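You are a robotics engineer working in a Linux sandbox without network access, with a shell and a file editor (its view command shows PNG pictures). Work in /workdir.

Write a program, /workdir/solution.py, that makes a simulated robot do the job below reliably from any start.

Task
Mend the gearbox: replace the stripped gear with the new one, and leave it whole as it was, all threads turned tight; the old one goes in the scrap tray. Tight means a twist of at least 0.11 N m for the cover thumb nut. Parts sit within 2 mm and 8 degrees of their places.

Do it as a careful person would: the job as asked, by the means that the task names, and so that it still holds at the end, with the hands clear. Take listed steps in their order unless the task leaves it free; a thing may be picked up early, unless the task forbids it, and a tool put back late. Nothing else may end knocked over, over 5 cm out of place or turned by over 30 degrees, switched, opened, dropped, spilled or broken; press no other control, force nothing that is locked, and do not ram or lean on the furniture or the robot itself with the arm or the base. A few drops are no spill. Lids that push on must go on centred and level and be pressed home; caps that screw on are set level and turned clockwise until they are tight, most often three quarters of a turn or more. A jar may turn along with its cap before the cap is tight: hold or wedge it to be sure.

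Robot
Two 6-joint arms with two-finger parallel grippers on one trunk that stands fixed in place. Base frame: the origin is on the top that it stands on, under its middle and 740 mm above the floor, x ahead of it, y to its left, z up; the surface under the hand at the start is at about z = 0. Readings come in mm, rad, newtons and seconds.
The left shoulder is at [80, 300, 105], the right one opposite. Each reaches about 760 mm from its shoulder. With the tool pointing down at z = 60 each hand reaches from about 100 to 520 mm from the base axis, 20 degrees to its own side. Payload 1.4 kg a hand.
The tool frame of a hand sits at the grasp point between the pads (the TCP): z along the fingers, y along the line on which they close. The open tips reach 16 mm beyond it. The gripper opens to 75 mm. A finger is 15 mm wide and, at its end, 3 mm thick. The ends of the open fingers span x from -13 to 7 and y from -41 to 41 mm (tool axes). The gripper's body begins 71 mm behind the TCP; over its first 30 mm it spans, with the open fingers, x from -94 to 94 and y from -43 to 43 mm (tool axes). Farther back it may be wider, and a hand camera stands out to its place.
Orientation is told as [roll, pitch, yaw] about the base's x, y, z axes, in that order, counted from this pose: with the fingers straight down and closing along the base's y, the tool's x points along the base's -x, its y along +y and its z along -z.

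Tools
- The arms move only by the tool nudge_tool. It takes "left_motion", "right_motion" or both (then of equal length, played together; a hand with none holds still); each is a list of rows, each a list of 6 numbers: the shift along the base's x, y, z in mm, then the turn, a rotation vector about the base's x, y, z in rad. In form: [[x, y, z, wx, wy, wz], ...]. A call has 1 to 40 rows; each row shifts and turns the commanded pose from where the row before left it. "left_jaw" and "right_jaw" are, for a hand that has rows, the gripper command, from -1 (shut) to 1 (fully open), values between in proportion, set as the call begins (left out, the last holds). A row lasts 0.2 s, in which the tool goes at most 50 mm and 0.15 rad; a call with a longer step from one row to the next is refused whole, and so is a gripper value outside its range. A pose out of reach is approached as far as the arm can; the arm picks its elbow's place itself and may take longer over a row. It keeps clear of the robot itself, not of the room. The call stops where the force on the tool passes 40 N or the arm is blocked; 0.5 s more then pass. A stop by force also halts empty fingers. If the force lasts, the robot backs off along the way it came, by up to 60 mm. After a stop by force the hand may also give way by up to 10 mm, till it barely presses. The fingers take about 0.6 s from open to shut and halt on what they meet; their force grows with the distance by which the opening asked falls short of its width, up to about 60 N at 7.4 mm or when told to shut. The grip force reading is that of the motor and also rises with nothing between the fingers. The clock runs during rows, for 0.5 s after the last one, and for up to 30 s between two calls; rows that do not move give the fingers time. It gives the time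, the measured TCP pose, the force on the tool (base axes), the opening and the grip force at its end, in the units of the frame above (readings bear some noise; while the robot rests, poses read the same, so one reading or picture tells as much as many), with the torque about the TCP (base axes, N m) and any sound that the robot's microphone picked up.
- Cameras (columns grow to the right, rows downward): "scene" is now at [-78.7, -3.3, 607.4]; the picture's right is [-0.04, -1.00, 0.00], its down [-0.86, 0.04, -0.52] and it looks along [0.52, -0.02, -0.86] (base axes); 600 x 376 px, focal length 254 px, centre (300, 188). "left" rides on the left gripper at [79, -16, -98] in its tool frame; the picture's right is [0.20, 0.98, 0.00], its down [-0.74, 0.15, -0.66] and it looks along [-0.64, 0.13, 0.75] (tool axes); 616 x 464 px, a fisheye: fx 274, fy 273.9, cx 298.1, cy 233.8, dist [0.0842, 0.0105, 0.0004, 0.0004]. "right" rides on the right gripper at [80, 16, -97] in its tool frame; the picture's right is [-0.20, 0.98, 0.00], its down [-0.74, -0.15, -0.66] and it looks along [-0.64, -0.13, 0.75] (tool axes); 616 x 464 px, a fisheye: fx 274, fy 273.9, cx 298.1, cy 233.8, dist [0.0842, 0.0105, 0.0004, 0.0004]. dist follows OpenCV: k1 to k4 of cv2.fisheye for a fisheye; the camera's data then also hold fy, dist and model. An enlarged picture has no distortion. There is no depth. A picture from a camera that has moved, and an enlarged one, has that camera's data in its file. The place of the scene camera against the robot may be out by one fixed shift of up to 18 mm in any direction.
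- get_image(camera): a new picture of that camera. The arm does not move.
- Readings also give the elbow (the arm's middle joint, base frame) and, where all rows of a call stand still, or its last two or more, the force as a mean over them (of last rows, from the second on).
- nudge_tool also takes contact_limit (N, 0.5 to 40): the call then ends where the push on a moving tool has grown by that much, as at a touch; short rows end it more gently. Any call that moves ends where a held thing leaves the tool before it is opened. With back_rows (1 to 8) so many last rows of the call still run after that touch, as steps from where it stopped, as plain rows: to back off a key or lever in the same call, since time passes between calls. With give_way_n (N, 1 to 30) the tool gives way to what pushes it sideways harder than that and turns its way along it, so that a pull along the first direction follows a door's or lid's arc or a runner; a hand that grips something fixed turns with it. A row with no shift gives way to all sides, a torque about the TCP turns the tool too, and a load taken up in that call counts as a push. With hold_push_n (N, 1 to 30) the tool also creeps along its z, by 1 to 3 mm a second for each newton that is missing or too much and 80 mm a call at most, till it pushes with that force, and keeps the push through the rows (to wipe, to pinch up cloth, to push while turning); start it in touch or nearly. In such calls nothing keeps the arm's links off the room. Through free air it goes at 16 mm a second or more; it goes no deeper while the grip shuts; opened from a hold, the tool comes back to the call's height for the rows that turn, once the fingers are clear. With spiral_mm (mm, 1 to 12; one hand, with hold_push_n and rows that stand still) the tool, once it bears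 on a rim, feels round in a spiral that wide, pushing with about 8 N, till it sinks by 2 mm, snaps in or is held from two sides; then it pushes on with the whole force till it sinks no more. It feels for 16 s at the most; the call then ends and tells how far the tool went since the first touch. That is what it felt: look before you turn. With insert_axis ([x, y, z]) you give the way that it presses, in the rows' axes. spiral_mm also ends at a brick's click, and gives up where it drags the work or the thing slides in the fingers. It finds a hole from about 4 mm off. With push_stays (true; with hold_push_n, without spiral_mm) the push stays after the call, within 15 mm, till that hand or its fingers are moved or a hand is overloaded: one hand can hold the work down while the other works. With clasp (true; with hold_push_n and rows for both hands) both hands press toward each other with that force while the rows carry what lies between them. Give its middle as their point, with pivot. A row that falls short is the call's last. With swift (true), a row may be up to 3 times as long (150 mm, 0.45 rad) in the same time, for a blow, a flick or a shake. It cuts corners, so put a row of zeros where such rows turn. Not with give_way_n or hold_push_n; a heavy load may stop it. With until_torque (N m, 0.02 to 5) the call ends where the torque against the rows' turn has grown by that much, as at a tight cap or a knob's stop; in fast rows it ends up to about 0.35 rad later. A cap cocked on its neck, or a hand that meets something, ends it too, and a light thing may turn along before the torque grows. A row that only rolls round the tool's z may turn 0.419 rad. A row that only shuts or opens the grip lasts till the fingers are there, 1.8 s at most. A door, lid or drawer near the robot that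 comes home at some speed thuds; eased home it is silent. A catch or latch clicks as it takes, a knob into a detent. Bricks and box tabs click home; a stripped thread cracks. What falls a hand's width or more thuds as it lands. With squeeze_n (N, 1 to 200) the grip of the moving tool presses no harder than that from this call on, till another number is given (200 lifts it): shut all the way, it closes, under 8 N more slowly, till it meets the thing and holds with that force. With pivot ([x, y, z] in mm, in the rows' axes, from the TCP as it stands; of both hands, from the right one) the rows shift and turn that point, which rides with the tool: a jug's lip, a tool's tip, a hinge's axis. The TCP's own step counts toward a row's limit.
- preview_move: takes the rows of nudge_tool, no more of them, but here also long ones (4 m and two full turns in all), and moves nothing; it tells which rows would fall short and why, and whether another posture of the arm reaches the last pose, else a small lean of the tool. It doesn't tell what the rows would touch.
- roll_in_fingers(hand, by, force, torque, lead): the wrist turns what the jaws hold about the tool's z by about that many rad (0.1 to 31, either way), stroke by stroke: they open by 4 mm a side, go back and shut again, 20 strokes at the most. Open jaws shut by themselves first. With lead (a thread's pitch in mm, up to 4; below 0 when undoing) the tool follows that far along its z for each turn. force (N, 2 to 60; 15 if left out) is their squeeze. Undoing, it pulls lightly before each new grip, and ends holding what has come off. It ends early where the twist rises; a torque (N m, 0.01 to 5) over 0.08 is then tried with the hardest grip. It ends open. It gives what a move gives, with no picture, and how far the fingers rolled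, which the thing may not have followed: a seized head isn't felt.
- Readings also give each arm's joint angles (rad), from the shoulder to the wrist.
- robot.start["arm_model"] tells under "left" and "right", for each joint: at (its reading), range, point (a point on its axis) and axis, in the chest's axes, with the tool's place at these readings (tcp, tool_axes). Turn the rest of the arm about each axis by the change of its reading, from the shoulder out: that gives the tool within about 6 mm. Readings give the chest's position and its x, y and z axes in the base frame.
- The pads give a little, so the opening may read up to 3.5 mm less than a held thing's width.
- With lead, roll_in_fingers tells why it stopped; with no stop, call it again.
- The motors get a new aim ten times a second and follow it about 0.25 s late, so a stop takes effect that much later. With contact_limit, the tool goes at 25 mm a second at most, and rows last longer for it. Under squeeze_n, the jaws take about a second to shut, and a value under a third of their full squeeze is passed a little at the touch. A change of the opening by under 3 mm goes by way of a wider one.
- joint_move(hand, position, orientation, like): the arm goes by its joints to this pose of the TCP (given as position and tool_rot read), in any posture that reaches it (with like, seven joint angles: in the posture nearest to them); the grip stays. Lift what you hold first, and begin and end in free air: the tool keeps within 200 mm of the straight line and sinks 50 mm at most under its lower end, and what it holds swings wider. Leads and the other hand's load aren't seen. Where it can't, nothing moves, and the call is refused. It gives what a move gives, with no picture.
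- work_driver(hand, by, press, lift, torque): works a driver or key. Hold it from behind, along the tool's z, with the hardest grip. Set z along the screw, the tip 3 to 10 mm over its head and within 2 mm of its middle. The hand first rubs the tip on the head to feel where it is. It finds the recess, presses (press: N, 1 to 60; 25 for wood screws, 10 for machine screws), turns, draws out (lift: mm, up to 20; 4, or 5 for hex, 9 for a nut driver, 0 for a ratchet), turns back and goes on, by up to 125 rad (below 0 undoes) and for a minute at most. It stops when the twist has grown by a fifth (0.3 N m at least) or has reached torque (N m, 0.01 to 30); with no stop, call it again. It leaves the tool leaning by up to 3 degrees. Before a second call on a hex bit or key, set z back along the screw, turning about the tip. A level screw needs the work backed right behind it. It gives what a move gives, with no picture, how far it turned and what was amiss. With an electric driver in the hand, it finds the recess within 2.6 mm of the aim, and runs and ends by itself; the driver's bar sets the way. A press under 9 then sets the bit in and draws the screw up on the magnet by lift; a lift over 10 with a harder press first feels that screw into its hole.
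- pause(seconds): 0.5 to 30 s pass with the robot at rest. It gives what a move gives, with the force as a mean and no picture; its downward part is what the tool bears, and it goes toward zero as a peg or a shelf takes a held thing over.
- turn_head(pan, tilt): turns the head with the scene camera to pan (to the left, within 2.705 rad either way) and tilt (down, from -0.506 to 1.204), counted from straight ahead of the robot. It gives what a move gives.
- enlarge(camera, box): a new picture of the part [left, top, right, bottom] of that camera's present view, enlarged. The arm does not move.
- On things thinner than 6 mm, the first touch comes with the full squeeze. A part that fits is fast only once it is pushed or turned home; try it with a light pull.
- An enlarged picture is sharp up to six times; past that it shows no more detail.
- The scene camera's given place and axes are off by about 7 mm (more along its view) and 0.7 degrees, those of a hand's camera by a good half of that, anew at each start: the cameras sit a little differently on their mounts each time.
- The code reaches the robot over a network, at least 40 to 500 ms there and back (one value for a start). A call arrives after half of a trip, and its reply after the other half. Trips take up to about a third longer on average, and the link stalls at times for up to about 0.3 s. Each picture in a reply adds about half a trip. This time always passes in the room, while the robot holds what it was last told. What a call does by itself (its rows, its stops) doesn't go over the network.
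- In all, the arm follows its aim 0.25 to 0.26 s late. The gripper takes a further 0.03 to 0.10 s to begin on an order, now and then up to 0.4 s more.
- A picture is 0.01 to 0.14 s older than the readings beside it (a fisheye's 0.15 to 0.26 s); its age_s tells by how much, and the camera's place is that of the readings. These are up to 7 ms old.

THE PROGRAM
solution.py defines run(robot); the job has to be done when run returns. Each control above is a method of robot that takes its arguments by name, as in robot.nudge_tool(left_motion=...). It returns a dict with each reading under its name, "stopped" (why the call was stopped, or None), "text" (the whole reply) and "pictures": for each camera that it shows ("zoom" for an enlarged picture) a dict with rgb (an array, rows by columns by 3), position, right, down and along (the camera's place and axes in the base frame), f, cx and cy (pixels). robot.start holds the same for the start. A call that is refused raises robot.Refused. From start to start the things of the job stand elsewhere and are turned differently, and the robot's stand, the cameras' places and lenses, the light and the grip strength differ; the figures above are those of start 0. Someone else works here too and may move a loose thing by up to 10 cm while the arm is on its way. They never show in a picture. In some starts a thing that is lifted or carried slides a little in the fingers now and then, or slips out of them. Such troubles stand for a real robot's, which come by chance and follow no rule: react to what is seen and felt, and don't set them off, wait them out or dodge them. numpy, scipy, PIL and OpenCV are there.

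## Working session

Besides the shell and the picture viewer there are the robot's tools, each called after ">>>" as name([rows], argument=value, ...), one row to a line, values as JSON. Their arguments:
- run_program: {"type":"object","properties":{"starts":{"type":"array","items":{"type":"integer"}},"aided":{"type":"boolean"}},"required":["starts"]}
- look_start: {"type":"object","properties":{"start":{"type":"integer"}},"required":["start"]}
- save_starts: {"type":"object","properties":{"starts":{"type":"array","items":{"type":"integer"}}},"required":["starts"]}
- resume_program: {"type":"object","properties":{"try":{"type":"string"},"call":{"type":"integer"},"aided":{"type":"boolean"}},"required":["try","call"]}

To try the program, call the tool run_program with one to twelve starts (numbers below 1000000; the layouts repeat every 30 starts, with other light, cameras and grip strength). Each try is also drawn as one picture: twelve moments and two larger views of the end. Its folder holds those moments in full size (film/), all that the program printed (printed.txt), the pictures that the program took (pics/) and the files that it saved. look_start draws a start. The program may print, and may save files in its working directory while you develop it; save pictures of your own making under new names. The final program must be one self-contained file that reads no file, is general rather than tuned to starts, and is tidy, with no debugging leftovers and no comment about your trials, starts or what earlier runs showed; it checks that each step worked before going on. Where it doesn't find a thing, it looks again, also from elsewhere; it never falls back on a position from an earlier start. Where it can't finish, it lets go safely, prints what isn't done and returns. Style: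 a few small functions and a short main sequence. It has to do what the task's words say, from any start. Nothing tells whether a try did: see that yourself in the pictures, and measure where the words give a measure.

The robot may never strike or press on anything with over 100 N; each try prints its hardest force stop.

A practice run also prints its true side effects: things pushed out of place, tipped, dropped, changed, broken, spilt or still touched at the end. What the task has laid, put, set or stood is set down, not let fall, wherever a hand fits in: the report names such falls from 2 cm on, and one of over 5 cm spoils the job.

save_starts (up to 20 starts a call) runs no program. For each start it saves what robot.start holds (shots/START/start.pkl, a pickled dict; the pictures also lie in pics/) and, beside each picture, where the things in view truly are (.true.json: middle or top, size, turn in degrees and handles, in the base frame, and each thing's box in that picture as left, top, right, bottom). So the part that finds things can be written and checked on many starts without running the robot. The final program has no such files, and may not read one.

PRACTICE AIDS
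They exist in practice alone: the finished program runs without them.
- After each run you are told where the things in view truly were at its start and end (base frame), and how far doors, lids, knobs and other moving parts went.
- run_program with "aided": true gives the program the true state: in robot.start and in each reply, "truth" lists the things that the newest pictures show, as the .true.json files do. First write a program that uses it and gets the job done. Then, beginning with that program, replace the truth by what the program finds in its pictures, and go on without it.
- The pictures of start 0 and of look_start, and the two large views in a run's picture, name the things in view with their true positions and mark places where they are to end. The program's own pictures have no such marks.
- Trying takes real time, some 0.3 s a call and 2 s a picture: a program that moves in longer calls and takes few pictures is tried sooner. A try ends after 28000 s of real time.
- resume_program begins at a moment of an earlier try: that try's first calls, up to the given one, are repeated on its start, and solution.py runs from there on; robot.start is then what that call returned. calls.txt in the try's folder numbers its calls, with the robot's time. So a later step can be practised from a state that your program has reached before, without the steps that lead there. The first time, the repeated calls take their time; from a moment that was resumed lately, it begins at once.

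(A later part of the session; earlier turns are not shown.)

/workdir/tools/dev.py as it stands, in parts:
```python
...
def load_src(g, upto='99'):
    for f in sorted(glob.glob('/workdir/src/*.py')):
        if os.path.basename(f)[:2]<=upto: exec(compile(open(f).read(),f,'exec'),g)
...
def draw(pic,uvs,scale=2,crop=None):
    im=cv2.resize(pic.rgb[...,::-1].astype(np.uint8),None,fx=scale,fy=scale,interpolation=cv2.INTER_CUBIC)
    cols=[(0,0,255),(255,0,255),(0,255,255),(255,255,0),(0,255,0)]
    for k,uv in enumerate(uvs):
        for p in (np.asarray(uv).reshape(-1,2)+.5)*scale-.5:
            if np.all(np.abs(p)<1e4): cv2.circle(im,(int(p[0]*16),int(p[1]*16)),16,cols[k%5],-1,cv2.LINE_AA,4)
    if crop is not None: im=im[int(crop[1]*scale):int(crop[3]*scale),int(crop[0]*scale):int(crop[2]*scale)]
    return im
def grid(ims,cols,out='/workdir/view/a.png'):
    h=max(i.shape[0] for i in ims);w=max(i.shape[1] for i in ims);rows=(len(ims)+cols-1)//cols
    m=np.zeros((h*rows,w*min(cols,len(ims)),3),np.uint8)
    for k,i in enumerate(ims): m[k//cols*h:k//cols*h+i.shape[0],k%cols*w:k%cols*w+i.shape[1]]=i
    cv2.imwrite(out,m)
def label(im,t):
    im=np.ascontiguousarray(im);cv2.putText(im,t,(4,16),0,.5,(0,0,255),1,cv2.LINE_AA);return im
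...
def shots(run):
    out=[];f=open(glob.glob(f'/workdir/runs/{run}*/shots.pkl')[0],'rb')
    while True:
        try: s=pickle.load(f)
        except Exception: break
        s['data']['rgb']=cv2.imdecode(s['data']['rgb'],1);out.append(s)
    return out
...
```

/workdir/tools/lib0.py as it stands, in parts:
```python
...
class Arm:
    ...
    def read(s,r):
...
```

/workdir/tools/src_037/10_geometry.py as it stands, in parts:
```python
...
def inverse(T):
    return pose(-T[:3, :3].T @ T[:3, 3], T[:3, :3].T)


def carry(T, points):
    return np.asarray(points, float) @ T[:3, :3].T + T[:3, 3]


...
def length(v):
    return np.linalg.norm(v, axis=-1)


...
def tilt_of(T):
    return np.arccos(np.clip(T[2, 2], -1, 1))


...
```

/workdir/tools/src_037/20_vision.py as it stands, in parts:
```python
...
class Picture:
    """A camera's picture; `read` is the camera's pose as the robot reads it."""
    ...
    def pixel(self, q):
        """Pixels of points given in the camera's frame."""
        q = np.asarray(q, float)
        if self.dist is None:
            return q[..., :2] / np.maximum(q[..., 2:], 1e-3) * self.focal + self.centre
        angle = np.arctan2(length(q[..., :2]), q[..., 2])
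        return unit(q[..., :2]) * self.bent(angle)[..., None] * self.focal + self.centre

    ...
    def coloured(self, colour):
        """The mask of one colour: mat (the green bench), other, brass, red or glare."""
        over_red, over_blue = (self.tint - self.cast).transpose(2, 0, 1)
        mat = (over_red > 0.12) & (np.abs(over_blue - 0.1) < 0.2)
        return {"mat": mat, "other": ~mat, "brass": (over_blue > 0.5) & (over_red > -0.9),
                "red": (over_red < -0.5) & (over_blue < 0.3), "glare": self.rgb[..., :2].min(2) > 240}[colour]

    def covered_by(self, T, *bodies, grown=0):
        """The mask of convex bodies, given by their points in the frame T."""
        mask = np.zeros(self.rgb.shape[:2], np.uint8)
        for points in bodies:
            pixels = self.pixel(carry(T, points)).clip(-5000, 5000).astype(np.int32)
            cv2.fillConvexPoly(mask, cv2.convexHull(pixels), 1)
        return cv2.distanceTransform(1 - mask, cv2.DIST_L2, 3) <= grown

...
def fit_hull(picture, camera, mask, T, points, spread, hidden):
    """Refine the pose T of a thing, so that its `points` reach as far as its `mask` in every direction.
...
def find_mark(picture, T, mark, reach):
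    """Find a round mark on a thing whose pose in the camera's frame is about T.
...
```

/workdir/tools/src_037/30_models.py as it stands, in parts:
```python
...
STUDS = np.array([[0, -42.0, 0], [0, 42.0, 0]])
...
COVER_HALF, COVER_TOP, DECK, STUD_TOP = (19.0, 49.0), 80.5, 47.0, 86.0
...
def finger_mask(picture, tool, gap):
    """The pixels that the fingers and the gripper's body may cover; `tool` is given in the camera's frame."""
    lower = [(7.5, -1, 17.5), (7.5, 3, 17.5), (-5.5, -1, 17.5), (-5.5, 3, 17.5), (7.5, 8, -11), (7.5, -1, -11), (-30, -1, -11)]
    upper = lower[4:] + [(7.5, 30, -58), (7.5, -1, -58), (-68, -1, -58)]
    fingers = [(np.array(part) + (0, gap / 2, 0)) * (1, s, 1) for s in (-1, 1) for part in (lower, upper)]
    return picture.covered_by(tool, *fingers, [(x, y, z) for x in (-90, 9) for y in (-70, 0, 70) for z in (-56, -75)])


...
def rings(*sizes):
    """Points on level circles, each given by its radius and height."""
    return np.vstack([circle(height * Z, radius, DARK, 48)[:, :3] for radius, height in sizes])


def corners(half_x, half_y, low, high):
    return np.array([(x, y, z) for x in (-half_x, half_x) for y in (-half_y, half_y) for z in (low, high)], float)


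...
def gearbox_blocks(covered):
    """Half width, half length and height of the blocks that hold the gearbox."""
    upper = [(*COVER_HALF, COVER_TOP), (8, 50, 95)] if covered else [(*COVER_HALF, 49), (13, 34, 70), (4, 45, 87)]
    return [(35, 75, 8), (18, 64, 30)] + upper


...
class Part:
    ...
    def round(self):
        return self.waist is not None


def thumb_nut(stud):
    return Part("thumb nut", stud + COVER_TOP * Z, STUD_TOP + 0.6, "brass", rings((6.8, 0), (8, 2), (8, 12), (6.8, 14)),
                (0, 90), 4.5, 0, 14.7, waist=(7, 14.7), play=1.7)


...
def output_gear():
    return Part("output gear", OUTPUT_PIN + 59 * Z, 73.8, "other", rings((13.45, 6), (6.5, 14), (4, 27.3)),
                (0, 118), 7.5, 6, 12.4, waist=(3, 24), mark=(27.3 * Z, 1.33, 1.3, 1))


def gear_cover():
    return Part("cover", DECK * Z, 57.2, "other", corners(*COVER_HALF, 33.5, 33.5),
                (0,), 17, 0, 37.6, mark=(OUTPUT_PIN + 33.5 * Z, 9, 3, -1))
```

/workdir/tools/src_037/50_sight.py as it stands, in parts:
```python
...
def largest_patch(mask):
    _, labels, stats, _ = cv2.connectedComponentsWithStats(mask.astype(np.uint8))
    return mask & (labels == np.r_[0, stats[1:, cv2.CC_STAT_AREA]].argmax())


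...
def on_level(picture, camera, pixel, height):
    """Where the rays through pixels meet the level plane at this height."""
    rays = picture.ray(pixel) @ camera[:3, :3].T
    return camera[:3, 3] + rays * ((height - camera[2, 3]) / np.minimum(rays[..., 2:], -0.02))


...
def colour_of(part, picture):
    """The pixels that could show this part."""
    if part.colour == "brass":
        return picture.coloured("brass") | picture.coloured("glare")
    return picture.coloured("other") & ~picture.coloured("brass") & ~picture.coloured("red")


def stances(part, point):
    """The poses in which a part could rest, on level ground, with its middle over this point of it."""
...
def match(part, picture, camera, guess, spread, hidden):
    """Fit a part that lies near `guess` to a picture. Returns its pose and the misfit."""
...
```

```bash
cd /workdir; grep -n "identify\|hover\|grip " runs/038_start43/notes.txt | sed -n 1,22p | cut -c1-170; echo; grep -n "identify\|hover\|grip " runs/038_start48/notes.txt | grep "output\|grip" | awk -F'[][]' '$2>170 && $2<760' | awk 'NR<12 || /hover/' | cut -c1-170; echo; grep "identify\|hover\|grip " runs/038_start32/notes.txt | awk -F'[][]' '($2>110 && $2<130) || ($2>485 && $2<503)' | cut -c1-170; echo;  awk -F'[][]' '($2>124 && $2<140) || ($2>520 && $2<566)' runs/038_start30/notes.txt | grep -v look | cut -c1-170
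```

```text
44:[75] identify thumb nut [  0.  -33.   80.5] 0.0 inf [inf inf inf] TRUE [ 0 42 87]t0 [-59 -25   7]t0
45:[76] identify thumb nut [  0.  -11.   80.5] 0.0 inf [inf inf inf] TRUE [ 0 42 87]t0 [-59 -25   7]t0
46:[77] identify thumb nut [ 0.69 44.97 78.72] 0.0 0.11 [0.17 0.18 0.21] TRUE [ 0 42 87]t0 [-59 -25   7]t0
47:[78] identify thumb nut [ 0.75 44.84 79.  ] 0.0 0.12 [0.17 0.18 0.21] TRUE [ 0 42 87]t0 [-59 -25   7]t0
48:[81] identify thumb nut [-56.46 -22.47  -2.99] 1.0 0.13 [0.16 0.17 0.22] TRUE [ 0 42 87]t0 [-59 -25   7]t0
93:[178] identify output gear [   1.19 -170.05    0.  ] 0.0 inf [inf inf inf] TRUE [-76 -38   8]t113
94:[179] identify output gear [-76.44 -46.91  23.49] 118.0 0.95 [1.08 1.09 1.1 ] TRUE [-76 -38   8]t113
95:[180] identify output gear [ 36.73 -46.91   0.  ] 0.0 inf [inf inf inf] TRUE [-76 -38   8]t113
96:[181] identify output gear [-70.21 -17.22  15.79] 117.0 1.43 [inf inf inf] TRUE [-76 -38   8]t113
97:[182] identify output gear [-55.07 136.71   0.  ] 0.0 inf [inf inf inf] TRUE [-76 -38   8]t113
98:[185] identify output gear [-64.48 -40.43  23.1 ] 117.0 0.96 [0.96 1.05 1.07] TRUE [-76 -38   8]t113
99:[190] identify output gear [-80.18  14.91   0.  ] 0.0 inf [inf inf inf] TRUE [-76 -38   8]t113
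100:[191] identify output gear [-59.74 143.49   0.  ] 0.0 inf [inf inf inf] TRUE [-76 -38   8]t113
101:[192] identify output gear [-89.74 350.13   0.  ] 0.0 inf [inf inf inf] TRUE [-76 -38   8]t113
102:[193] identify output gear [-86.96 438.02   3.81] 5.0 2.03 [2.07 2.4  2.41] TRUE [-76 -38   8]t113
103:[196] identify output gear [-285.4    78.77   22.37] 115.0 1.65 [2.55 2.66 2.76] TRUE [-76 -38   8]t113
104:[197] identify output gear [168.27 -78.99   3.72] 0.0 3.69 [3.89 4.53 4.63] TRUE [-76 -38   8]t113
105:[200] identify output gear [-79.93   9.03   0.  ] 0.0 inf [inf inf inf] TRUE [-76 -38   8]t113
106:[201] identify output gear [-61.87 135.78   0.  ] 0.0 inf [inf inf inf] TRUE [-76 -38   8]t113
107:[204] identify output gear [  17.82 -173.38    0.  ] 0.0 inf [inf inf inf] TRUE [-76 -38   8]t113
108:[205] identify output gear [-75.33  11.53   0.  ] 0.0 inf [inf inf inf] TRUE [-76 -38   8]t113
109:[206] identify output gear [ 38.52 -42.97   0.  ] 0.0 inf [inf inf inf] TRUE [-76 -38   8]t113

94:[186] identify output gear [-38.34  60.82  20.45] 117.0 0.53 [0.8  0.93 1.07] TRUE [-47  62   9]t114
95:[191] identify output gear [ 89.86 -68.65   0.  ] 0.0 inf [inf inf inf] TRUE [-47  62   9]t114
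96:[192] identify output gear [ 45.45 -57.97  21.08] 120.0 2.55 [2.79 2.84  inf] TRUE [-47  62   9]t114
97:[193] identify output gear [-80.08 -22.17   0.  ] 0.0 inf [inf inf inf] TRUE [-47  62   9]t114
98:[194] identify output gear [-74.52  34.97   0.  ] 0.0 inf [inf inf inf] TRUE [-47  62   9]t114
99:[195] identify output gear [-38.47  60.95  20.98] 117.0 0.54 [0.77 0.91 1.08] TRUE [-47  62   9]t114
100:[196] identify output gear [53.83 62.27  0.  ] 0.0 inf [inf inf inf] TRUE [-47  62   9]t114
101:[199] identify output gear [-40.28  60.56  23.23] 119.0 0.76 [1.1  1.11 1.11] TRUE [-47  62   9]t114
102:[202] identify output gear [-38.03  69.15  16.46] 115.0 0.47 [0.48 0.6  0.67] TRUE [-47  62   9]t114
103:[205] identify output gear [-82.95 -15.12   0.  ] 0.0 inf [inf inf inf] TRUE [-47  62   9]t114
104:[206] identify output gear [-79.29  43.6    0.  ] 0.0 inf [inf inf inf] TRUE [-47  62   9]t114
198:[381] hover output gear [-39.79  70.21  16.54] by [-0.8   1.18 -0.21  0.    0.04 -2.77] 1.29 TRUE [-47  62   9]t114
331:[621] hover output gear [-39.44  70.68  16.4 ] by [-1.62  1.77 -0.15 -0.03  0.02 -2.03] 1.29 TRUE [-47  62   9]t114
383:[716] hover output gear [-39.77  70.25  17.6 ] by [-1.68  2.68  0.11  0.05  0.18 -2.89] 1.14 TRUE [-47  62   9]t114
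405:[758] hover output gear [-39.11  71.05  15.83] by [-1.64  1.78  0.07 -0.02  0.07 -1.87] 1.29 TRUE [-47  62   9]t114

[121] identify thumb nut [  0.  -33.   80.5] 0.0 inf [inf inf inf] TRUE [54 26  7]t90 [-82  39   7]t0
[122] identify thumb nut [  0.  -11.   80.5] 0.0 inf [inf inf inf] TRUE [54 26  7]t90 [-82  39   7]t0
[123] identify thumb nut [ 0.  11.  80.5] 0.0 inf [inf inf inf] TRUE [54 26  7]t90 [-82  39   7]t0
[124] identify thumb nut [ 8.8  48.94 81.07] 89.0 2.32 [2.37 2.37 2.38] TRUE [54 26  7]t90 [-82  39   7]t0
[127] identify thumb nut [58.03 32.57  2.77] 90.0 0.5 [0.51 0.55 0.56] TRUE [54 26  7]t90 [-82  39   7]t0
[490] grip 39.2 [11.9  0. ] [0.19 1.48]
[492] hover thumb nut [48.31 33.42  2.3 ] by [0. 0. 0. 0. 0. 0.] inf TRUE [54 26  7]t90 [  0 -42  87]t0
[495] identify thumb nut [49.07 29.8   1.91] 89.0 0.44 [0.44 0.45 0.46] TRUE [54 26  7]t90 [  0 -42  87]t0
[495] grip 39.6 [12.38  0.  ] [0.19 1.08]
[497] hover thumb nut [49.07 29.8   1.91] by [0. 0. 0. 0. 0. 0.] inf TRUE [54 26  7]t90 [  0 -42  87]t0
[500] identify thumb nut [49.22 29.6   2.1 ] 88.0 0.43 [0.44 0.45 0.45] TRUE [54 26  7]t90 [  0 -42  87]t0
[500] grip 39.3 [12.73  0.  ] [0.19 1.3 ]
[502] hover thumb nut [49.22 29.6   2.1 ] by [0. 0. 0. 0. 0. 0.] inf TRUE [54 26  7]t90 [  0 -42  87]t0

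[126] TROUBLE remove the thumb nut slipped out of the fingers TRUE [-15  43  88]t43 [-81 -19   7]t0
[131] SITS? thumb nut TRUE [-15  43  88]t43 [-81 -19   7]t0
[131] sits [-15.36   1.82   1.72] 2.9893144907391496
[134] identify thumb nut [  0.  -33.   80.5] 0.0 inf [inf inf inf] TRUE [-15  43  88]t43 [-81 -19   7]t0
[135] identify thumb nut [  0.  -11.   80.5] 0.0 inf [inf inf inf] TRUE [-15  43  88]t43 [-81 -19   7]t0
[136] identify thumb nut [ 0.  11.  80.5] 0.0 inf [inf inf inf] TRUE [-15  43  88]t43 [-81 -19   7]t0
[137] identify thumb nut [-13.02  33.92  94.49] 91.0 0.38 [0.39 0.42 0.44] TRUE [-15  43  88]t43 [-81 -19   7]t0
[137] CHECKPOINT remove thumb nut t 361.6 real 01:14:40
[521] CHECKPOINT fasten thumb nut t 1053.8 real 01:31:42
[521] grip 46.7 [293.35   0.  ] [ 0.06 -5.11]
[523] hover thumb nut [-14.24  37.66  92.61] by [-1.22  3.74 -1.89 -0.76 -0.41  3.9 ] 0.79 TRUE [-16  43  88]t43 [  0 -42  87]t0
[526] identify thumb nut [  0.48 -39.23  79.49] 9.0 0.48 [0.66 0.67 0.69] TRUE [-16  43  88]t43 [  0 -42  87]t0
[527] identify thumb nut [  0.  -11.   80.5] 0.0 inf [inf inf inf] TRUE [-16  43  88]t43 [  0 -42  87]t0
[528] identify thumb nut [ 0.  11.  80.5] 0.0 inf [inf inf inf] TRUE [-16  43  88]t43 [  0 -42  87]t0
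[529] identify thumb nut [-10.77  42.42  85.47] 95.0 0.26 [0.27 0.34 0.34] TRUE [-16  43  88]t43 [  0 -42  87]t0
[529] grip 40.0 [326.63  36.  ] [  0.18 -10.51]
[532] hover thumb nut [-4.38 33.65 86.86] by [ 6.39 -8.77  1.39 -0.04 -0.07 -0.99] 0.59 TRUE [-16  43  88]t43 [  0 -42  87]t0
[539] touch True 1.31 [1.  2.4 5.3]
[541] closed 18.1 14.7
[542] TROUBLE fasten the fingers missed the thumb nut TRUE [-16  43  88]t43 [  0 -42  87]t0
[547] SITS? thumb nut TRUE [-16  43  88]t43 [  0 -42  87]t0
[547] sits [-17.36   0.19   0.66] 1.4605179331395957
[550] identify thumb nut [  0.65 -38.95  78.85] 9.0 0.51 [0.65 0.67 0.7 ] TRUE [-16  43  88]t43 [  0 -42  87]t0
[551] identify thumb nut [  0.  -11.   80.5] 0.0 inf [inf inf inf] TRUE [-16  43  88]t43 [  0 -42  87]t0
[552] identify thumb nut [ 0.  11.  80.5] 0.0 inf [inf inf inf] TRUE [-16  43  88]t43 [  0 -42  87]t0
[553] identify thumb nut [-11.14  42.7   85.68] 95.0 0.26 [0.27 0.34 0.34] TRUE [-16  43  88]t43 [  0 -42  87]t0
[553] grip 39.9 [326.59  36.  ] [  0.18 -10.32]
[556] hover thumb nut [-4.27 33.68 87.07] by [ 6.87 -9.02  1.38 -0.03 -0.06 -1.71] 0.59 TRUE [-16  43  88]t43 [  0 -42  87]t0
[562] touch True 1.91 [-0.4  0.3  4.6]
[564] closed 18.0 14.7
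[565] TROUBLE fasten the fingers missed the thumb nut TRUE [-16  43  88]t43 [  0 -42  87]t0
```

```bash
cd /workdir; cat > /tmp/v.py <<'E'
import sys;sys.path.insert(0,'/workdir/tools')
from dev import *
ims=[];C={}
for a in sys.argv[2:]:
    run,c=a.split(':');run='038_start'+run if '_' not in run else run
    if run not in C: C[run]={s['call']:s for s in shots(run)}
    s=C[run][min(C[run],key=lambda k:abs(k-int(c)))];im=s['data']['rgb'][...,::-1];k=380/max(im.shape[:2])
    ims.append(label(cv2.resize(im,None,fx=k,fy=k,interpolation=cv2.INTER_AREA),f"{run[4:]} {s['call']}"))
grid(ims,int(sys.argv[1]))
E
python3 /tmp/v.py 4 43:179 43:185 48:186 48:381 32:127 32:492 30:529 30:532 35:141 35:143 45:421 45:423
```

```text
(no output)
```

View /workdir/view/a.png

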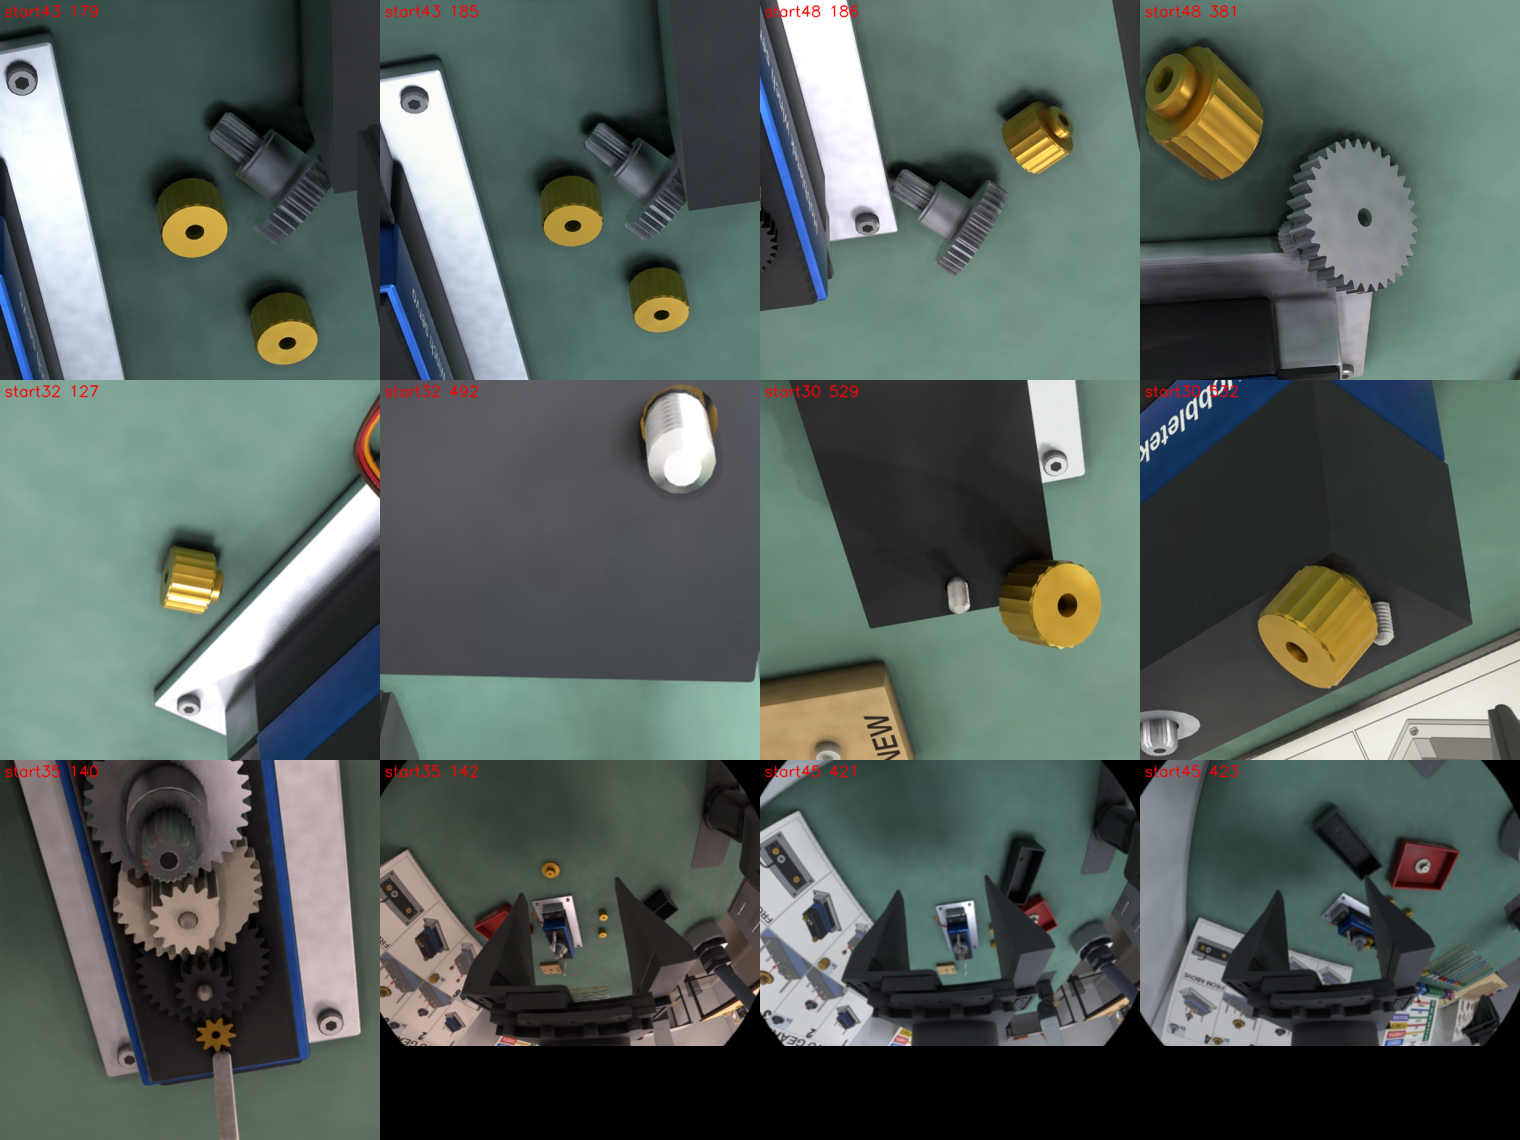

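```bash
cd /workdir; cat > /tmp/h.py <<'E'
import sys;sys.path.insert(0,'/workdir/tools')
from dev import *
def note(*a):pass
load_src(globals())
ims=[];C={}
def nut():
    p=thumb_nut(STUDS[0]);p.hull=rings((4.5,0),(7.3,3),(8,3.7),(8,13.3),(7.3,14));p.rests=(0,43,90,180);return p
def outg():
    p=output_gear();p.hull=rings((13.45,0),(13.45,6),(6.5,14),(4,27.3));p.rests=(0,114);return p
for run,c,part,pt in [('48',381,nut(),None),('32',127,nut(),(54,26,0)),('30',529,nut(),(-16,43,80.5)),('30',532,nut(),(-16,43,80.5)),('48',186,outg(),(-47,62,0)),('43',179,outg(),(-76,-38,0))]:
    if run not in C: C[run]={s['call']:s for s in shots('038_start'+run)}
    s=C[run][c];p=Picture(s['data']);Picture.cast=s['cast'];eye=s['tool']@s['camera']
    if pt is None: pt=[np.array(t['centre'])-s['G'] for t in s['truth'] if t['name']=='cover thumb nut'];pt=max(pt,key=lambda v:v[1])*[1,1,0]
    pt=np.array(pt,float);hidden=finger_mask(p,inverse(s['camera']),s['gap'])
    if pt[2]<40: hidden|=p.covered_by(inverse(eye),*[corners(x,y,0,z) for x,y,z in gearbox_blocks(False)],grown=p.focal[0]/130)
    fits=sorted([match(part,p,eye,g,(6,6,4,.05,.05,.3),hidden) for g in stances(part,pt)],key=lambda f:f[1]);T=fits[0][0]
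    print(run,c,pt,carry(T,7*Z),[(round(f[1],2),int(np.degrees(tilt_of(f[0]))),int(np.degrees(np.arctan2(f[0][1,2],f[0][0,2])))) for f in fits[:7]])
    mask=binary_opening(colour_of(part,p)&~hidden,np.ones((3,3)));cont=np.vstack(cv2.findContours(mask.astype(np.uint8),cv2.RETR_LIST,cv2.CHAIN_APPROX_NONE)[0])[:,0]
    uv=p.pixel(carry(inverse(eye)@T,part.hull));m=uv.mean(0);r=0.8*np.ptp(uv,axis=0).max()
    im=draw(p,[cont[::3],uv],3,np.r_[np.maximum(m-r,0),m+r]);ims.append(label(cv2.resize(im,None,fx=480/max(im.shape),fy=480/max(im.shape),interpolation=cv2.INTER_AREA),f'{run} {c}'))
grid(ims,3)
E
python3 /tmp/h.py
```

```text
48 381 [-77.  42.   0.] [-75.14  43.12   6.77] [(np.float64(0.1), 93, 33), (np.float64(0.15), 92, 35), (np.float64(0.21), 42, 92), (np.float64(0.22), 39, 106), (np.float64(0.27), 41, 85), (np.float64(0.28), 41, 159), (np.float64(0.31), 44, -179)]
32 127 [54. 26.  0.] [52.18 27.53  5.29] [(np.float64(0.23), 92, 24), (np.float64(0.26), 93, 21), (np.float64(0.45), 179, 124), (np.float64(0.5), 90, 123), (np.float64(0.5), 0, 155), (np.float64(0.51), 88, -58), (np.float64(0.55), 91, -81)]
30 529 [-16.   43.   80.5] [-15.72  43.05  88.29] [(np.float64(0.09), 41, -132), (np.float64(0.1), 42, -138), (np.float64(0.2), 39, -110), (np.float64(0.23), 41, -149), (np.float64(0.26), 47, -64), (np.float64(0.31), 94, 145), (np.float64(0.35), 91, 129)]
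30 532 [-16.   43.   80.5] [-13.36  40.93  87.8 ] [(np.float64(0.16), 42, -147), (np.float64(0.18), 42, -156), (np.float64(0.2), 42, -142), (np.float64(0.24), 86, -72), (np.float64(0.25), 86, -73), (np.float64(0.27), 92, 107), (np.float64(0.28), 93, 105)]
48 186 [-47.  62.   0.] [-51.4   69.91   7.68] [(np.float64(0.2), 114, -34), (np.float64(0.24), 114, -34), (np.float64(0.41), 119, -27), (np.float64(1.26), 2, -47), (np.float64(1.32), 115, 159), (np.float64(1.33), 114, -168), (np.float64(1.34), 112, -56)]
43 179 [-76. -38.   0.] [-76.12 -40.97  16.09] [(np.float64(1.05), 112, 165), (np.float64(1.47), 110, -52), (np.float64(1.6), 112, -40), (np.float64(1.61), 110, -134), (np.float64(1.7), 109, -170), (np.float64(1.98), 110, -90), (np.float64(1.99), 6, 39)]
```

View /workdir/view/a.png

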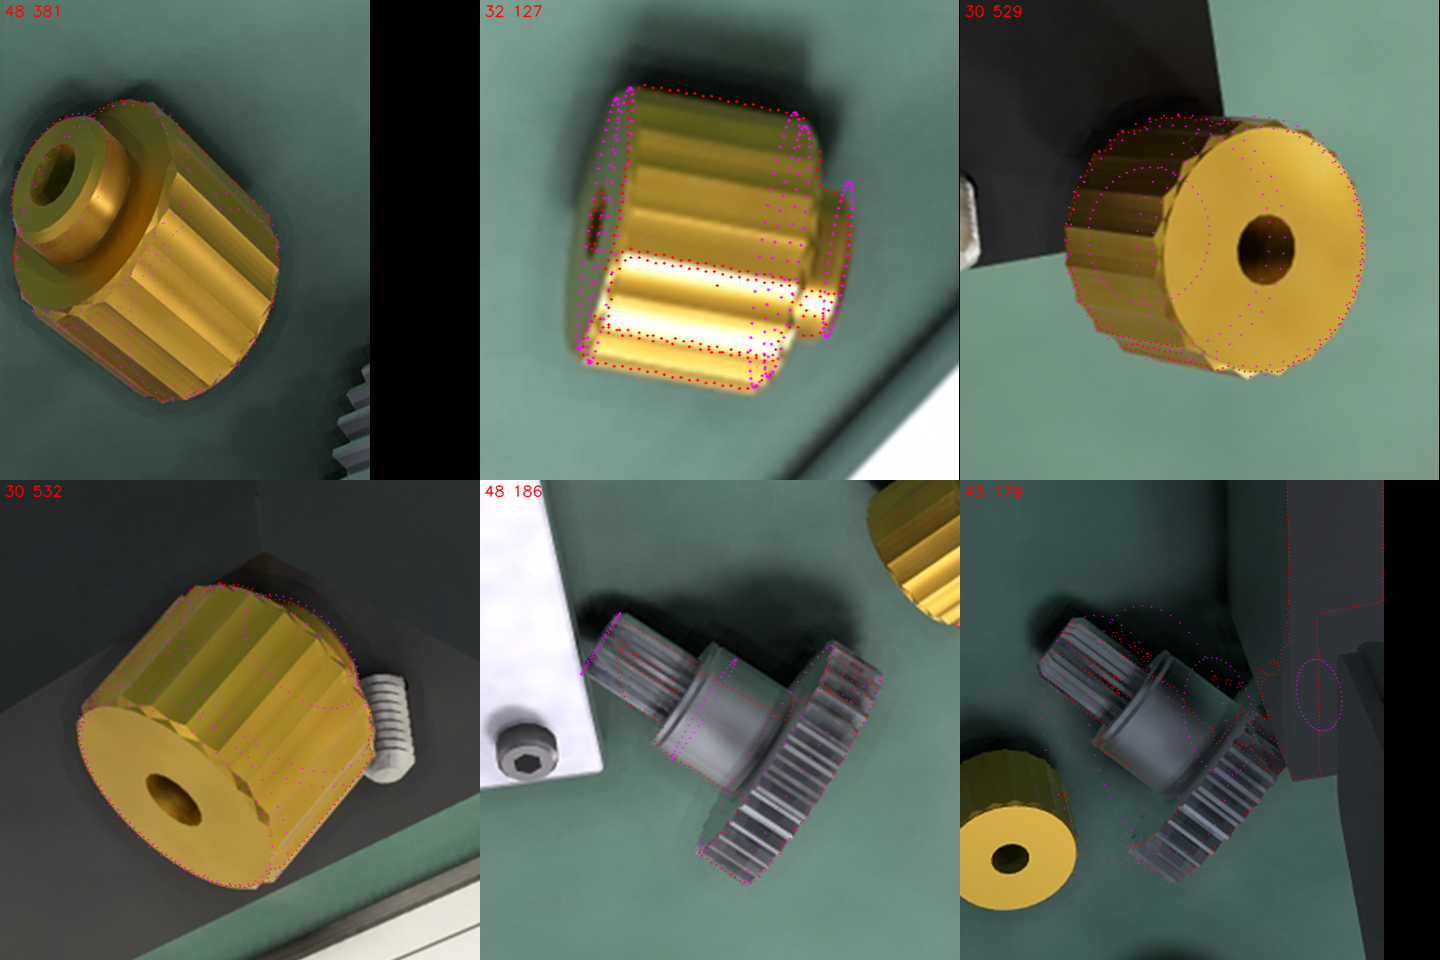

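```bash
cd /workdir; cat > /tmp/h2.py <<'E'
import sys;sys.path.insert(0,'/workdir/tools')
from dev import *
def note(*a):pass
load_src(globals())
new=thumb_nut(STUDS[0]);new.hull=rings((4.2,0),(7.4,3.1),(8,3.7),(8,13.4),(7.4,14));new.rests=(0,42,90,180)
old=thumb_nut(STUDS[0]);G=[];H=[]
for d in sorted(glob.glob('runs/03[57]_start*')):
    L=open(d+'/notes.txt').read().split('\n');num=lambda l:int(l.split()[0][1:-1])
    S={s['call']:s for s in shots(d[5:]+'/../'+d[5:])};last=None
    for c in [num(l) for l in L if ' gauge ' in l]:
        s=S[c]
        if s['load'][0]!='thumb nut': continue
        first=last is None or c-last>40;last=c
        if not first: continue
        p=Picture(s['data']);Picture.cast=s['cast'];held=s['load'][1];cam=s['camera'];r=[]
        for part in(old,new):
            hidden=finger_mask(p,inverse(cam),s['gap']);near=p.covered_by(inverse(cam)@held,part.hull,grown=p.focal[0]/30)
            mask=largest_patch(binary_opening(p.coloured('brass')&near&~hidden,np.ones((3,3))))
            for z in(.1,3):
                h,m=fit_hull(p,cam,mask,held,part.hull,(3,.2,z,.005,.02,.001),hidden);r.append([m,*(h-held)[:3,3]])
        G.append(r)
    if '037' in d:
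      for c in [num(l) for l in L if ' hover thumb' in l or ' identify thumb' in l]:
        s=S[c];p=Picture(s['data']);Picture.cast=s['cast'];eye=s['tool']@s['camera'];hidden=finger_mask(p,inverse(s['camera']),s['gap'])
        aim=on_level(p,eye,p.size/2,7);ts=[(np.array(t['centre'])-s['G'],t['tilt']) for t in s['truth'] if t['name']=='cover thumb nut'];t=min(ts,key=lambda t:length(t[0]-aim))
        if length(t[0]-aim)>15: continue
        fits=[match(new,p,eye,g,(6,6,4,.05,.05,.3),hidden) for g in stances(new,t[0]*[1,1,0])]
        def lk(T):
            V=inverse(eye)@T;top=inverse(V)[2,3]>7
            return find_mark(p,V,(14*Z*top,2.05,1.5,1),1.0)[1]
        F=np.array([[f[1],lk(f[0]) if f[1]<1 else 0] for f in fits]);groups=[F[:1],F[1:13],F[13:25],F[25:]]
        H.append([g[g[:,0].argmin()] for g in groups]);print(d[5:],c,t[1],np.array(H[-1]).ravel(),flush=True)
G=np.array(G);print(len(G));print(G.mean(0));print(G.std(0))
E
python3 /tmp/h2.py
```

```text
Traceback (most recent call last):
  File "/tmp/h2.py", line 9, in <module>
    S={s['call']:s for s in shots(d[5:]+'/../'+d[5:])};last=None
                            ~~~~~^^^^^^^^^^^^^^^^^^^^
  File "/workdir/tools/dev.py", line 39, in shots
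    out=[];f=open(glob.glob(f'/workdir/runs/{run}*/shots.pkl')[0],'rb')
                  ~~~~~~~~~~~~~~~~~~~~~~~~~~~~~~~~~~~~~~~~~~~~^^^
IndexError: list index out of range
```

```bash
cd /workdir; ls -la runs/03[4578]_start*/shots.pkl | awk '{print $5/1e6,$9}' | tr '\n' ' '; du -sh runs; sed -i "s|    L=open(d+'/notes.txt')|    if not os.path.exists(d+'/shots.pkl'): continue\n    L=open(d+'/notes.txt')|" /tmp/h2.py; python3 /tmp/h2.py
```

```text
40.4716 runs/034_start13/shots.pkl 39.4573 runs/034_start2/shots.pkl 40.0035 runs/034_start23/shots.pkl 40.8861 runs/034_start8/shots.pkl 27.3463 runs/035_start37/shots.pkl 38.9329 runs/035_start39/shots.pkl 38.4593 runs/035_start41/shots.pkl 40.0399 runs/035_start51/shots.pkl 40.5918 runs/037_start37/shots.pkl 39.9641 runs/037_start38/shots.pkl 39.7692 runs/037_start40/shots.pkl 38.3846 runs/037_start56/shots.pkl 71.8424 runs/038_start30/shots.pkl 69.8383 runs/038_start32/shots.pkl 106.073 runs/038_start35/shots.pkl 208.269 runs/038_start43/shots.pkl 170.932 runs/038_start45/shots.pkl 411.201 runs/038_start48/shots.pkl 3.2G	runs
037_start37 317 0 [0.06 0.88 0.23 0.02 0.31 0.16 0.06 0.5 ]
037_start37 419 0 [0.06 0.81 0.22 0.1  0.31 0.18 0.06 0.39]
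037_start38 305 0 [0.07 0.91 0.22 0.   0.32 0.16 0.06 0.56]
037_start38 411 0 [0.06 0.9  0.22 0.02 0.32 0.17 0.06 0.6 ]
037_start40 327 0 [ 0.08  0.93  0.22 -0.01  0.31  0.13  0.07  0.56]
037_start40 423 0 [ 0.08  0.92  0.22 -0.    0.32  0.14  0.07  0.59]
037_start56 317 0 [ 0.07  0.89  0.22 -0.02  0.3   0.14  0.06  0.5 ]
037_start56 415 0 [ 0.08  0.9   0.23 -0.01  0.3   0.13  0.07  0.56]
14
[[  inf  0.14 -0.07  0.01]
 [  inf -0.23 -0.12  0.66]
 [  inf  1.02  0.02  0.  ]
 [  inf  0.72 -0.01  0.51]]
[[ nan 0.73 0.1  0.01]
 [ nan 0.62 0.06 1.18]
 [ nan 0.79 0.09 0.01]
 [ nan 0.66 0.06 1.28]]
numpy/_core/_methods.py:190: RuntimeWarning: invalid value encountered in subtract
  x = asanyarray(arr - arrmean)
```

```bash
cd /workdir; cat > /tmp/h3.py <<'E'
import sys;sys.path.insert(0,'/workdir/tools')
from dev import *
def note(*a):pass
load_src(globals())
def mk(name,full):
    p=gear_cover() if name=='cover' else output_gear()
    if full: p.hull=corners(*COVER_HALF,0,33.5) if name=='cover' else rings((13.45,0),(13.45,6),(6.5,17),(4,27.3))
    return p
ims=[]
for f in sorted(glob.glob('runs/03[4578]_start*/shots.pkl')):
    d=f[:-10]
    if d[-2:] in('43','48') and '038' in d: continue
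    L=open(d+'/notes.txt').read().split('\n');num=lambda l:int(l.split()[0][1:-1])
    S={s['call']:s for s in shots(d[5:]+'/../'+d[5:])};n=0
    for l in L:
        if ' hover cover' in l or ' hover output' in l or (' identify cover' in l and 't180' in l):
            name='cover' if 'cover' in l else 'out';s=S[num(l)];p=Picture(s['data']);Picture.cast=s['cast'];eye=s['tool']@s['camera'];hidden=finger_mask(p,inverse(s['camera']),s['gap'])
            t=[t for t in s['truth'] if t['name']==('gear cover' if name=='cover' else 'steel output gear')]
            if not t: continue
            t=t[0];pt=(np.array(t['centre'])-s['G'])*[1,1,0]
            if length(on_level(p,eye,p.size/2,15)[:2]-pt[:2])>30: continue
            if 't180' in l:
                n+=1
                if n>3: continue
            hidden|=p.covered_by(inverse(eye),*[corners(x,y,0,z) for x,y,z in gearbox_blocks(False)],grown=p.focal[0]/130);r=[]
            for full in(0,1):
                part=mk(name,full)
                if 't180' in l: part.mark=None
                mark=part.mark;part.mark=None;part.rests=(0,)
                T,m=min([match(part,p,eye,g,(5,5,1,.02,.02,.2),hidden) for g in stances(part,pt)],key=lambda f:f[1])
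                r+=[m,*(T[:3,3]-pt)]
            print(d[5:],num(l),name,t['tilt'],np.array(r),flush=True)
            if name=='cover' and (len(ims)<4 or 't180' in l):
                mask=binary_opening(colour_of(part,p)&~hidden,np.ones((3,3)));cont=np.vstack(cv2.findContours(mask.astype(np.uint8),cv2.RETR_LIST,cv2.CHAIN_APPROX_NONE)[0])[:,0]
                im=draw(p,[cont[::3],p.pixel(carry(inverse(eye)@T,part.hull))],1);ims.append(label(cv2.resize(im,(380,380),interpolation=cv2.INTER_AREA),d[5:]))
grid(ims[:12],4)
E
python3 /tmp/h3.py
```

```text
034_start13 222 out 0 [ 0.38 -0.56 -0.22  1.33  0.53 -0.03  1.72 -1.  ]
034_start13 259 cover 0 [ 0.54  0.69 -0.38 -3.68  1.87  1.14  2.83 -3.17]
034_start2 223 out 0 [ 0.37 -1.2  -0.32  1.09  0.56 -0.79  1.95 -1.06]
034_start2 250 cover 0 [ 0.26  1.78 -0.91 -1.95  1.72  3.34  4.32  0.04]
034_start23 240 out 0 [ 0.37  0.4  -1.46  1.42  0.5   0.99  0.69 -0.8 ]
034_start23 275 cover 0 [ 0.36 -2.25  1.77 -1.86  1.35 -0.62  4.76 -3.16]
034_start8 228 out 0 [ 0.41 -2.02  0.54  1.18  0.54 -1.51  2.64 -0.96]
034_start8 266 cover 0 [ 0.3  -1.17  0.61 -2.14  1.71  0.39  3.83 -3.92]
035_start37 266 out 0 [ 0.38  0.48 -1.11  1.41  0.53  1.04  1.02 -0.87]
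035_start39 234 out 0 [ 0.33 -2.32  0.79  0.9   0.6  -1.82  3.01 -1.19]
035_start39 261 cover 0 [ 0.19 -0.58 -0.42 -0.69  1.58  1.7   4.07 -3.32]
035_start41 212 out 0 [ 0.29 -0.3  -0.52  0.92  0.62  0.17  1.91 -1.43]
035_start41 247 cover 0 [ 0.32  0.31  1.04 -2.62  1.77  0.17  4.31 -3.37]
035_start51 215 out 0 [ 0.37 -0.49 -0.4   1.55  0.48  0.07  2.03 -1.02]
035_start51 253 cover 0 [ 0.64 -1.66  0.55 -1.45  1.45 -0.44  2.84 -2.84]
037_start37 244 out 0 [ 0.33  0.22 -1.74  1.37  0.54  0.82  0.43 -1.04]
037_start37 286 cover 0 [ 0.33 -1.71  0.08 -2.44  1.87 -0.23  4.06 -3.66]
037_start38 223 out 0 [ 0.37 -1.29 -0.31  1.41  0.49 -0.75  2.   -1.03]
037_start38 274 cover 0 [ 0.23  1.28 -0.72 -1.81  1.68  2.34  2.21 -3.69]
037_start40 254 out 0 [ 0.3  -1.58 -0.64  0.95  0.68 -1.54 -3.34 -1.28]
037_start40 292 cover 0 [ 0.31  0.51  1.39 -2.7   1.67  1.15  4.43 -3.99]
037_start56 251 out 0 [ 0.32 -0.39 -0.35  0.99  0.56  0.16  2.14 -1.55]
037_start56 287 cover 0 [ 0.32  0.22 -1.19 -2.48  2.05  2.13  3.48 -2.88]
038_start30 286 out 0 [ 0.3  -0.68 -0.08  0.65  0.61 -0.25  2.26 -1.61]
038_start30 321 cover 0 [ 1.14 -0.3   1.44 -2.6   2.9   1.51  5.36 -1.31]
038_start32 333 out 0 [ 0.36 -1.22 -0.4   1.02  0.55 -0.76  1.82 -1.18]
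038_start32 377 cover 0 [ 0.34  0.21  0.77 -2.93  1.66  1.99  5.01  0.42]
038_start35 166 cover 180 [ 1.84  4.67 -4.35 -0.71   inf  0.    0.    0.  ]
038_start35 194 cover 180 [ 1.5   4.86 -8.94 -0.41  6.34  7.8   9.19 -0.2 ]
038_start35 205 cover 180 [ 2.13 -1.17  0.21 -0.74  5.35  7.53 13.87 -1.  ]
038_start45 375 out 0 [ 0.39 -0.12 -2.15  1.42  0.48  0.36  0.25 -1.09]
038_start45 405 cover 0 [ 0.19  0.43  0.58 -1.13  1.11  3.09  5.96  0.64]
038_start45 426 cover 180 [ 2.26  5.76  1.65  0.43  5.98  1.31 10.58 -0.17]
038_start45 429 cover 180 [ 0.91 -9.77  4.54  1.21  2.46  7.76 -7.93 -1.42]
038_start45 437 cover 180 [ 2.19 -9.63  6.63  1.22  2.94  3.43 -6.67 -1.25]
```

View /workdir/view/a.png

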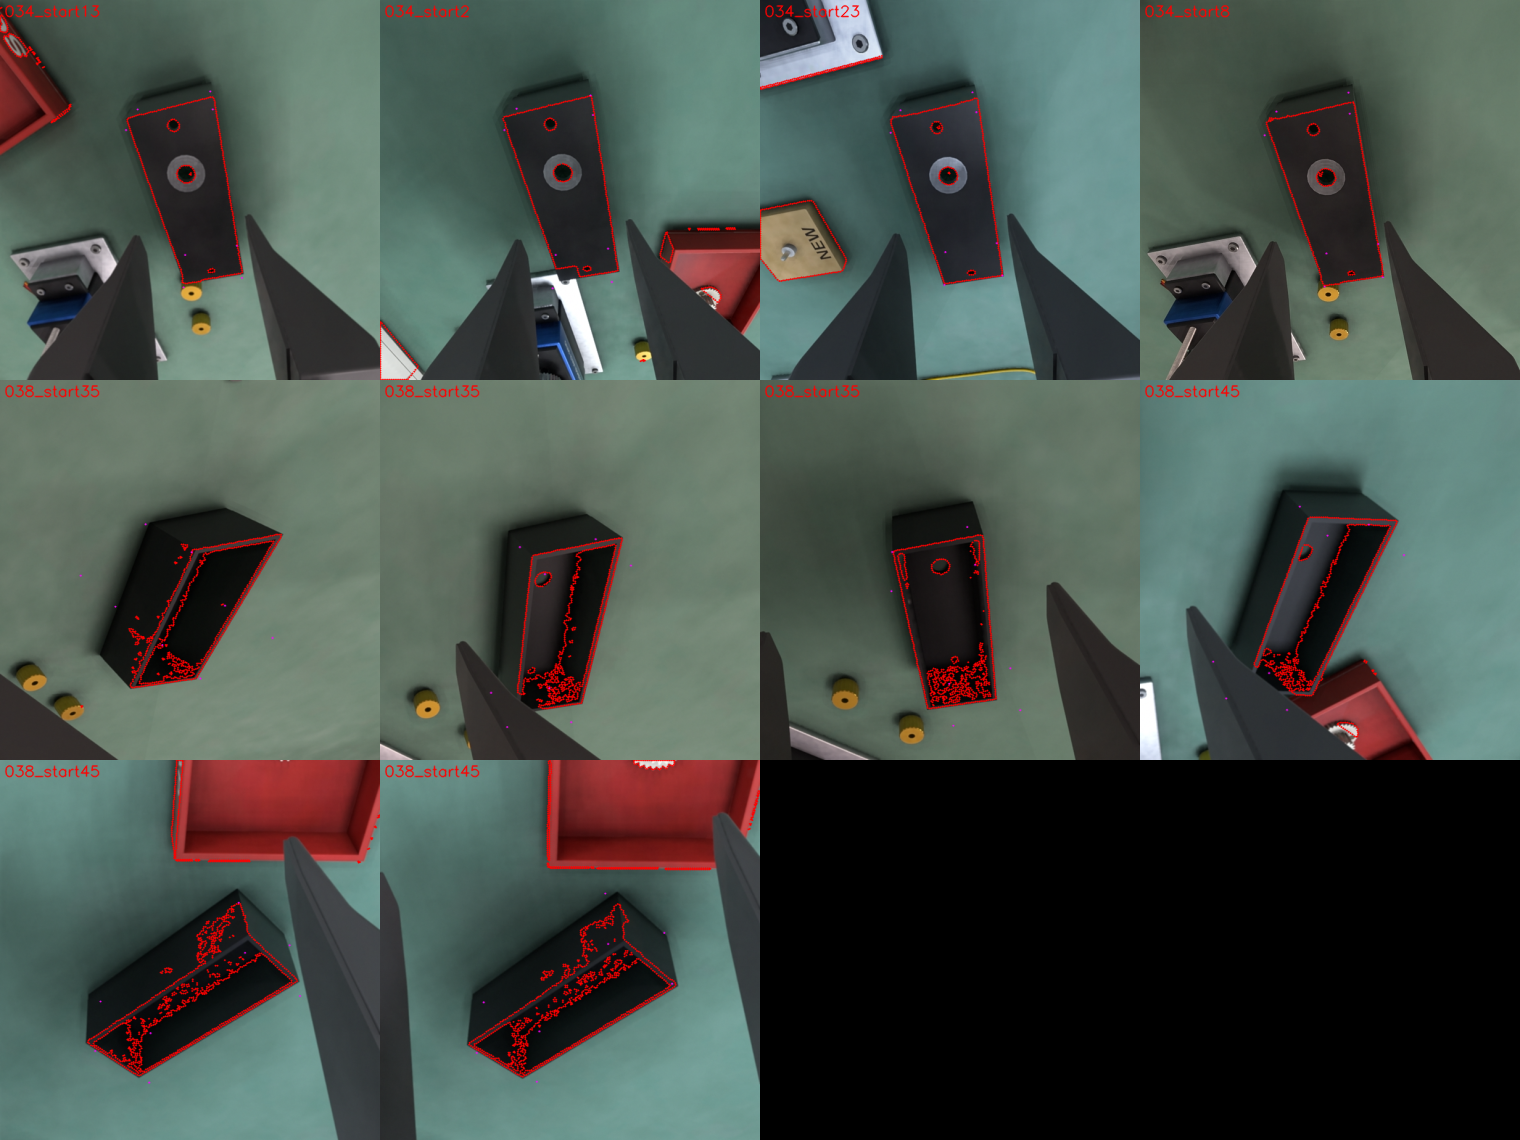

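```bash
cd /workdir; grep -h "closed .* 24" runs/*/notes.txt | awk '{print $3}' | sort -n | tr '\n' ' '; grep -n "\.body\|waist\|righting_lean\|CRUISE" src/*.py | cut -c1-150; python3 - <<'E'
import pickle,glob,numpy as np
s=pickle.load(open(glob.glob('/workdir/shots/*/start.pkl')[0],'rb'));print(np.degrees(s['arm_model']['right']['range']).round())
E
```

```text
23.6 23.7 24.0 24.0 24.0 24.1 24.2 24.3 24.3 24.4 src/30_models.py:99:    waist: tuple = None         # height and width of the grip on it when it does not stand upright
src/30_models.py:118:        return self.waist is not None
src/30_models.py:123:                (0, 90), 4.5, 0, 14.7, waist=(7, 14.7), play=1.7)
src/30_models.py:128:                (0, 124, 180), 5.5, 4, 10.4, waist=(2, 24), fitted=fitted)
src/30_models.py:133:                (0, 118), 7.5, 6, 12.4, waist=(3, 24), mark=(27.3 * Z, 1.33, 1.3, 1))
src/50_sight.py:60:            body = part.body @ axes.T
src/50_sight.py:111:            body = carry(part.place, part.body)
src/60_bench.py:5:CRUISE = 112.0                                  # the height of the fingertips on the way
src/60_bench.py:31:        height = max(CRUISE - carry(start, PAD)[2], 10)
src/60_bench.py:37:        ups = [shifted(T, max(CRUISE - carry(T, PAD)[2], 0) * Z) for T in (arm.tool, target)]
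src/60_bench.py:56:        return [carry(part.place, part.body) for part in self.loose_parts(but)]
src/60_bench.py:63:            mask |= picture.covered_by(inverse(arm.camera) @ arm.load.held, arm.load.body, grown=picture.focal[0] / 50)
src/60_bench.py:104:            self.travel(grasp(CRUISE * Z, yaw))
src/60_bench.py:138:            T = grasp(point + turn(yaw * Z) @ (-125, 0, CRUISE), yaw, lean)
src/60_bench.py:193:        self.reach(grasp(CRUISE * Z), jaw=75)
src/60_bench.py:226:        self.reach(grasp(part.seat * (1, 1, 0) + CRUISE * Z), jaw=75)
src/60_bench.py:269:        floor = carry(part.place, part.body)[:, 2].min()
src/60_bench.py:270:        return grasp(carry(part.place, part.waist[0] * Z), yaw, lean, PAD - 4.5 * Z), part.waist[1], floor
src/60_bench.py:283:            askew = abs(righting_lean(inverse(T) @ part.place)) if tilt_of(part.place) > 0.4 else 0.2 * abs(lean)
src/60_bench.py:314:        self.reach(shifted(T, (carry(part.place, part.body)[:, 2].max() + 24 - carry(T, PAD)[2]) * Z), jaw=max(width + 11, 45))
src/60_bench.py:338:        arm.move(shifted(touch, (part.body[:, 2].max() + 8) * Z), jaw=width + 11)
src/60_bench.py:339:        arm.settle(shifted(touch, (part.body[:, 2].max() + 5) * Z), 1.0, 2)
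src/60_bench.py:359:            if self.arm.load is part and abs(righting_lean(part.held)) < 0.15:
src/60_bench.py:368:        T = grasp(point, yaw, np.clip(righting_lean(part.held), LEANS[0], LEANS[-1]), part.held[:3, 3])
src/60_bench.py:369:        lowest = min(carry(T @ part.held, part.body)[:, 2].min(), carry(T, hand_points(0))[:, 2].min())
src/60_bench.py:379:        topples = not LEANS[0] - 0.2 < righting_lean(part.held) < LEANS[-1] + 0.2
src/60_bench.py:407:def righting_lean(held):
src/70_steps.py:12:    return grasp(part.seat * (1, 1, 0) + height * Z, yaw, righting_lean(part.held), part.held[:3, 3])
[[-148.  173.]
 [ -88.  118.]
 [   0.    0.]
 [   2.  175.]
 [ -88.   88.]
 [   2.  178.]
 [-118.  118.]]
```

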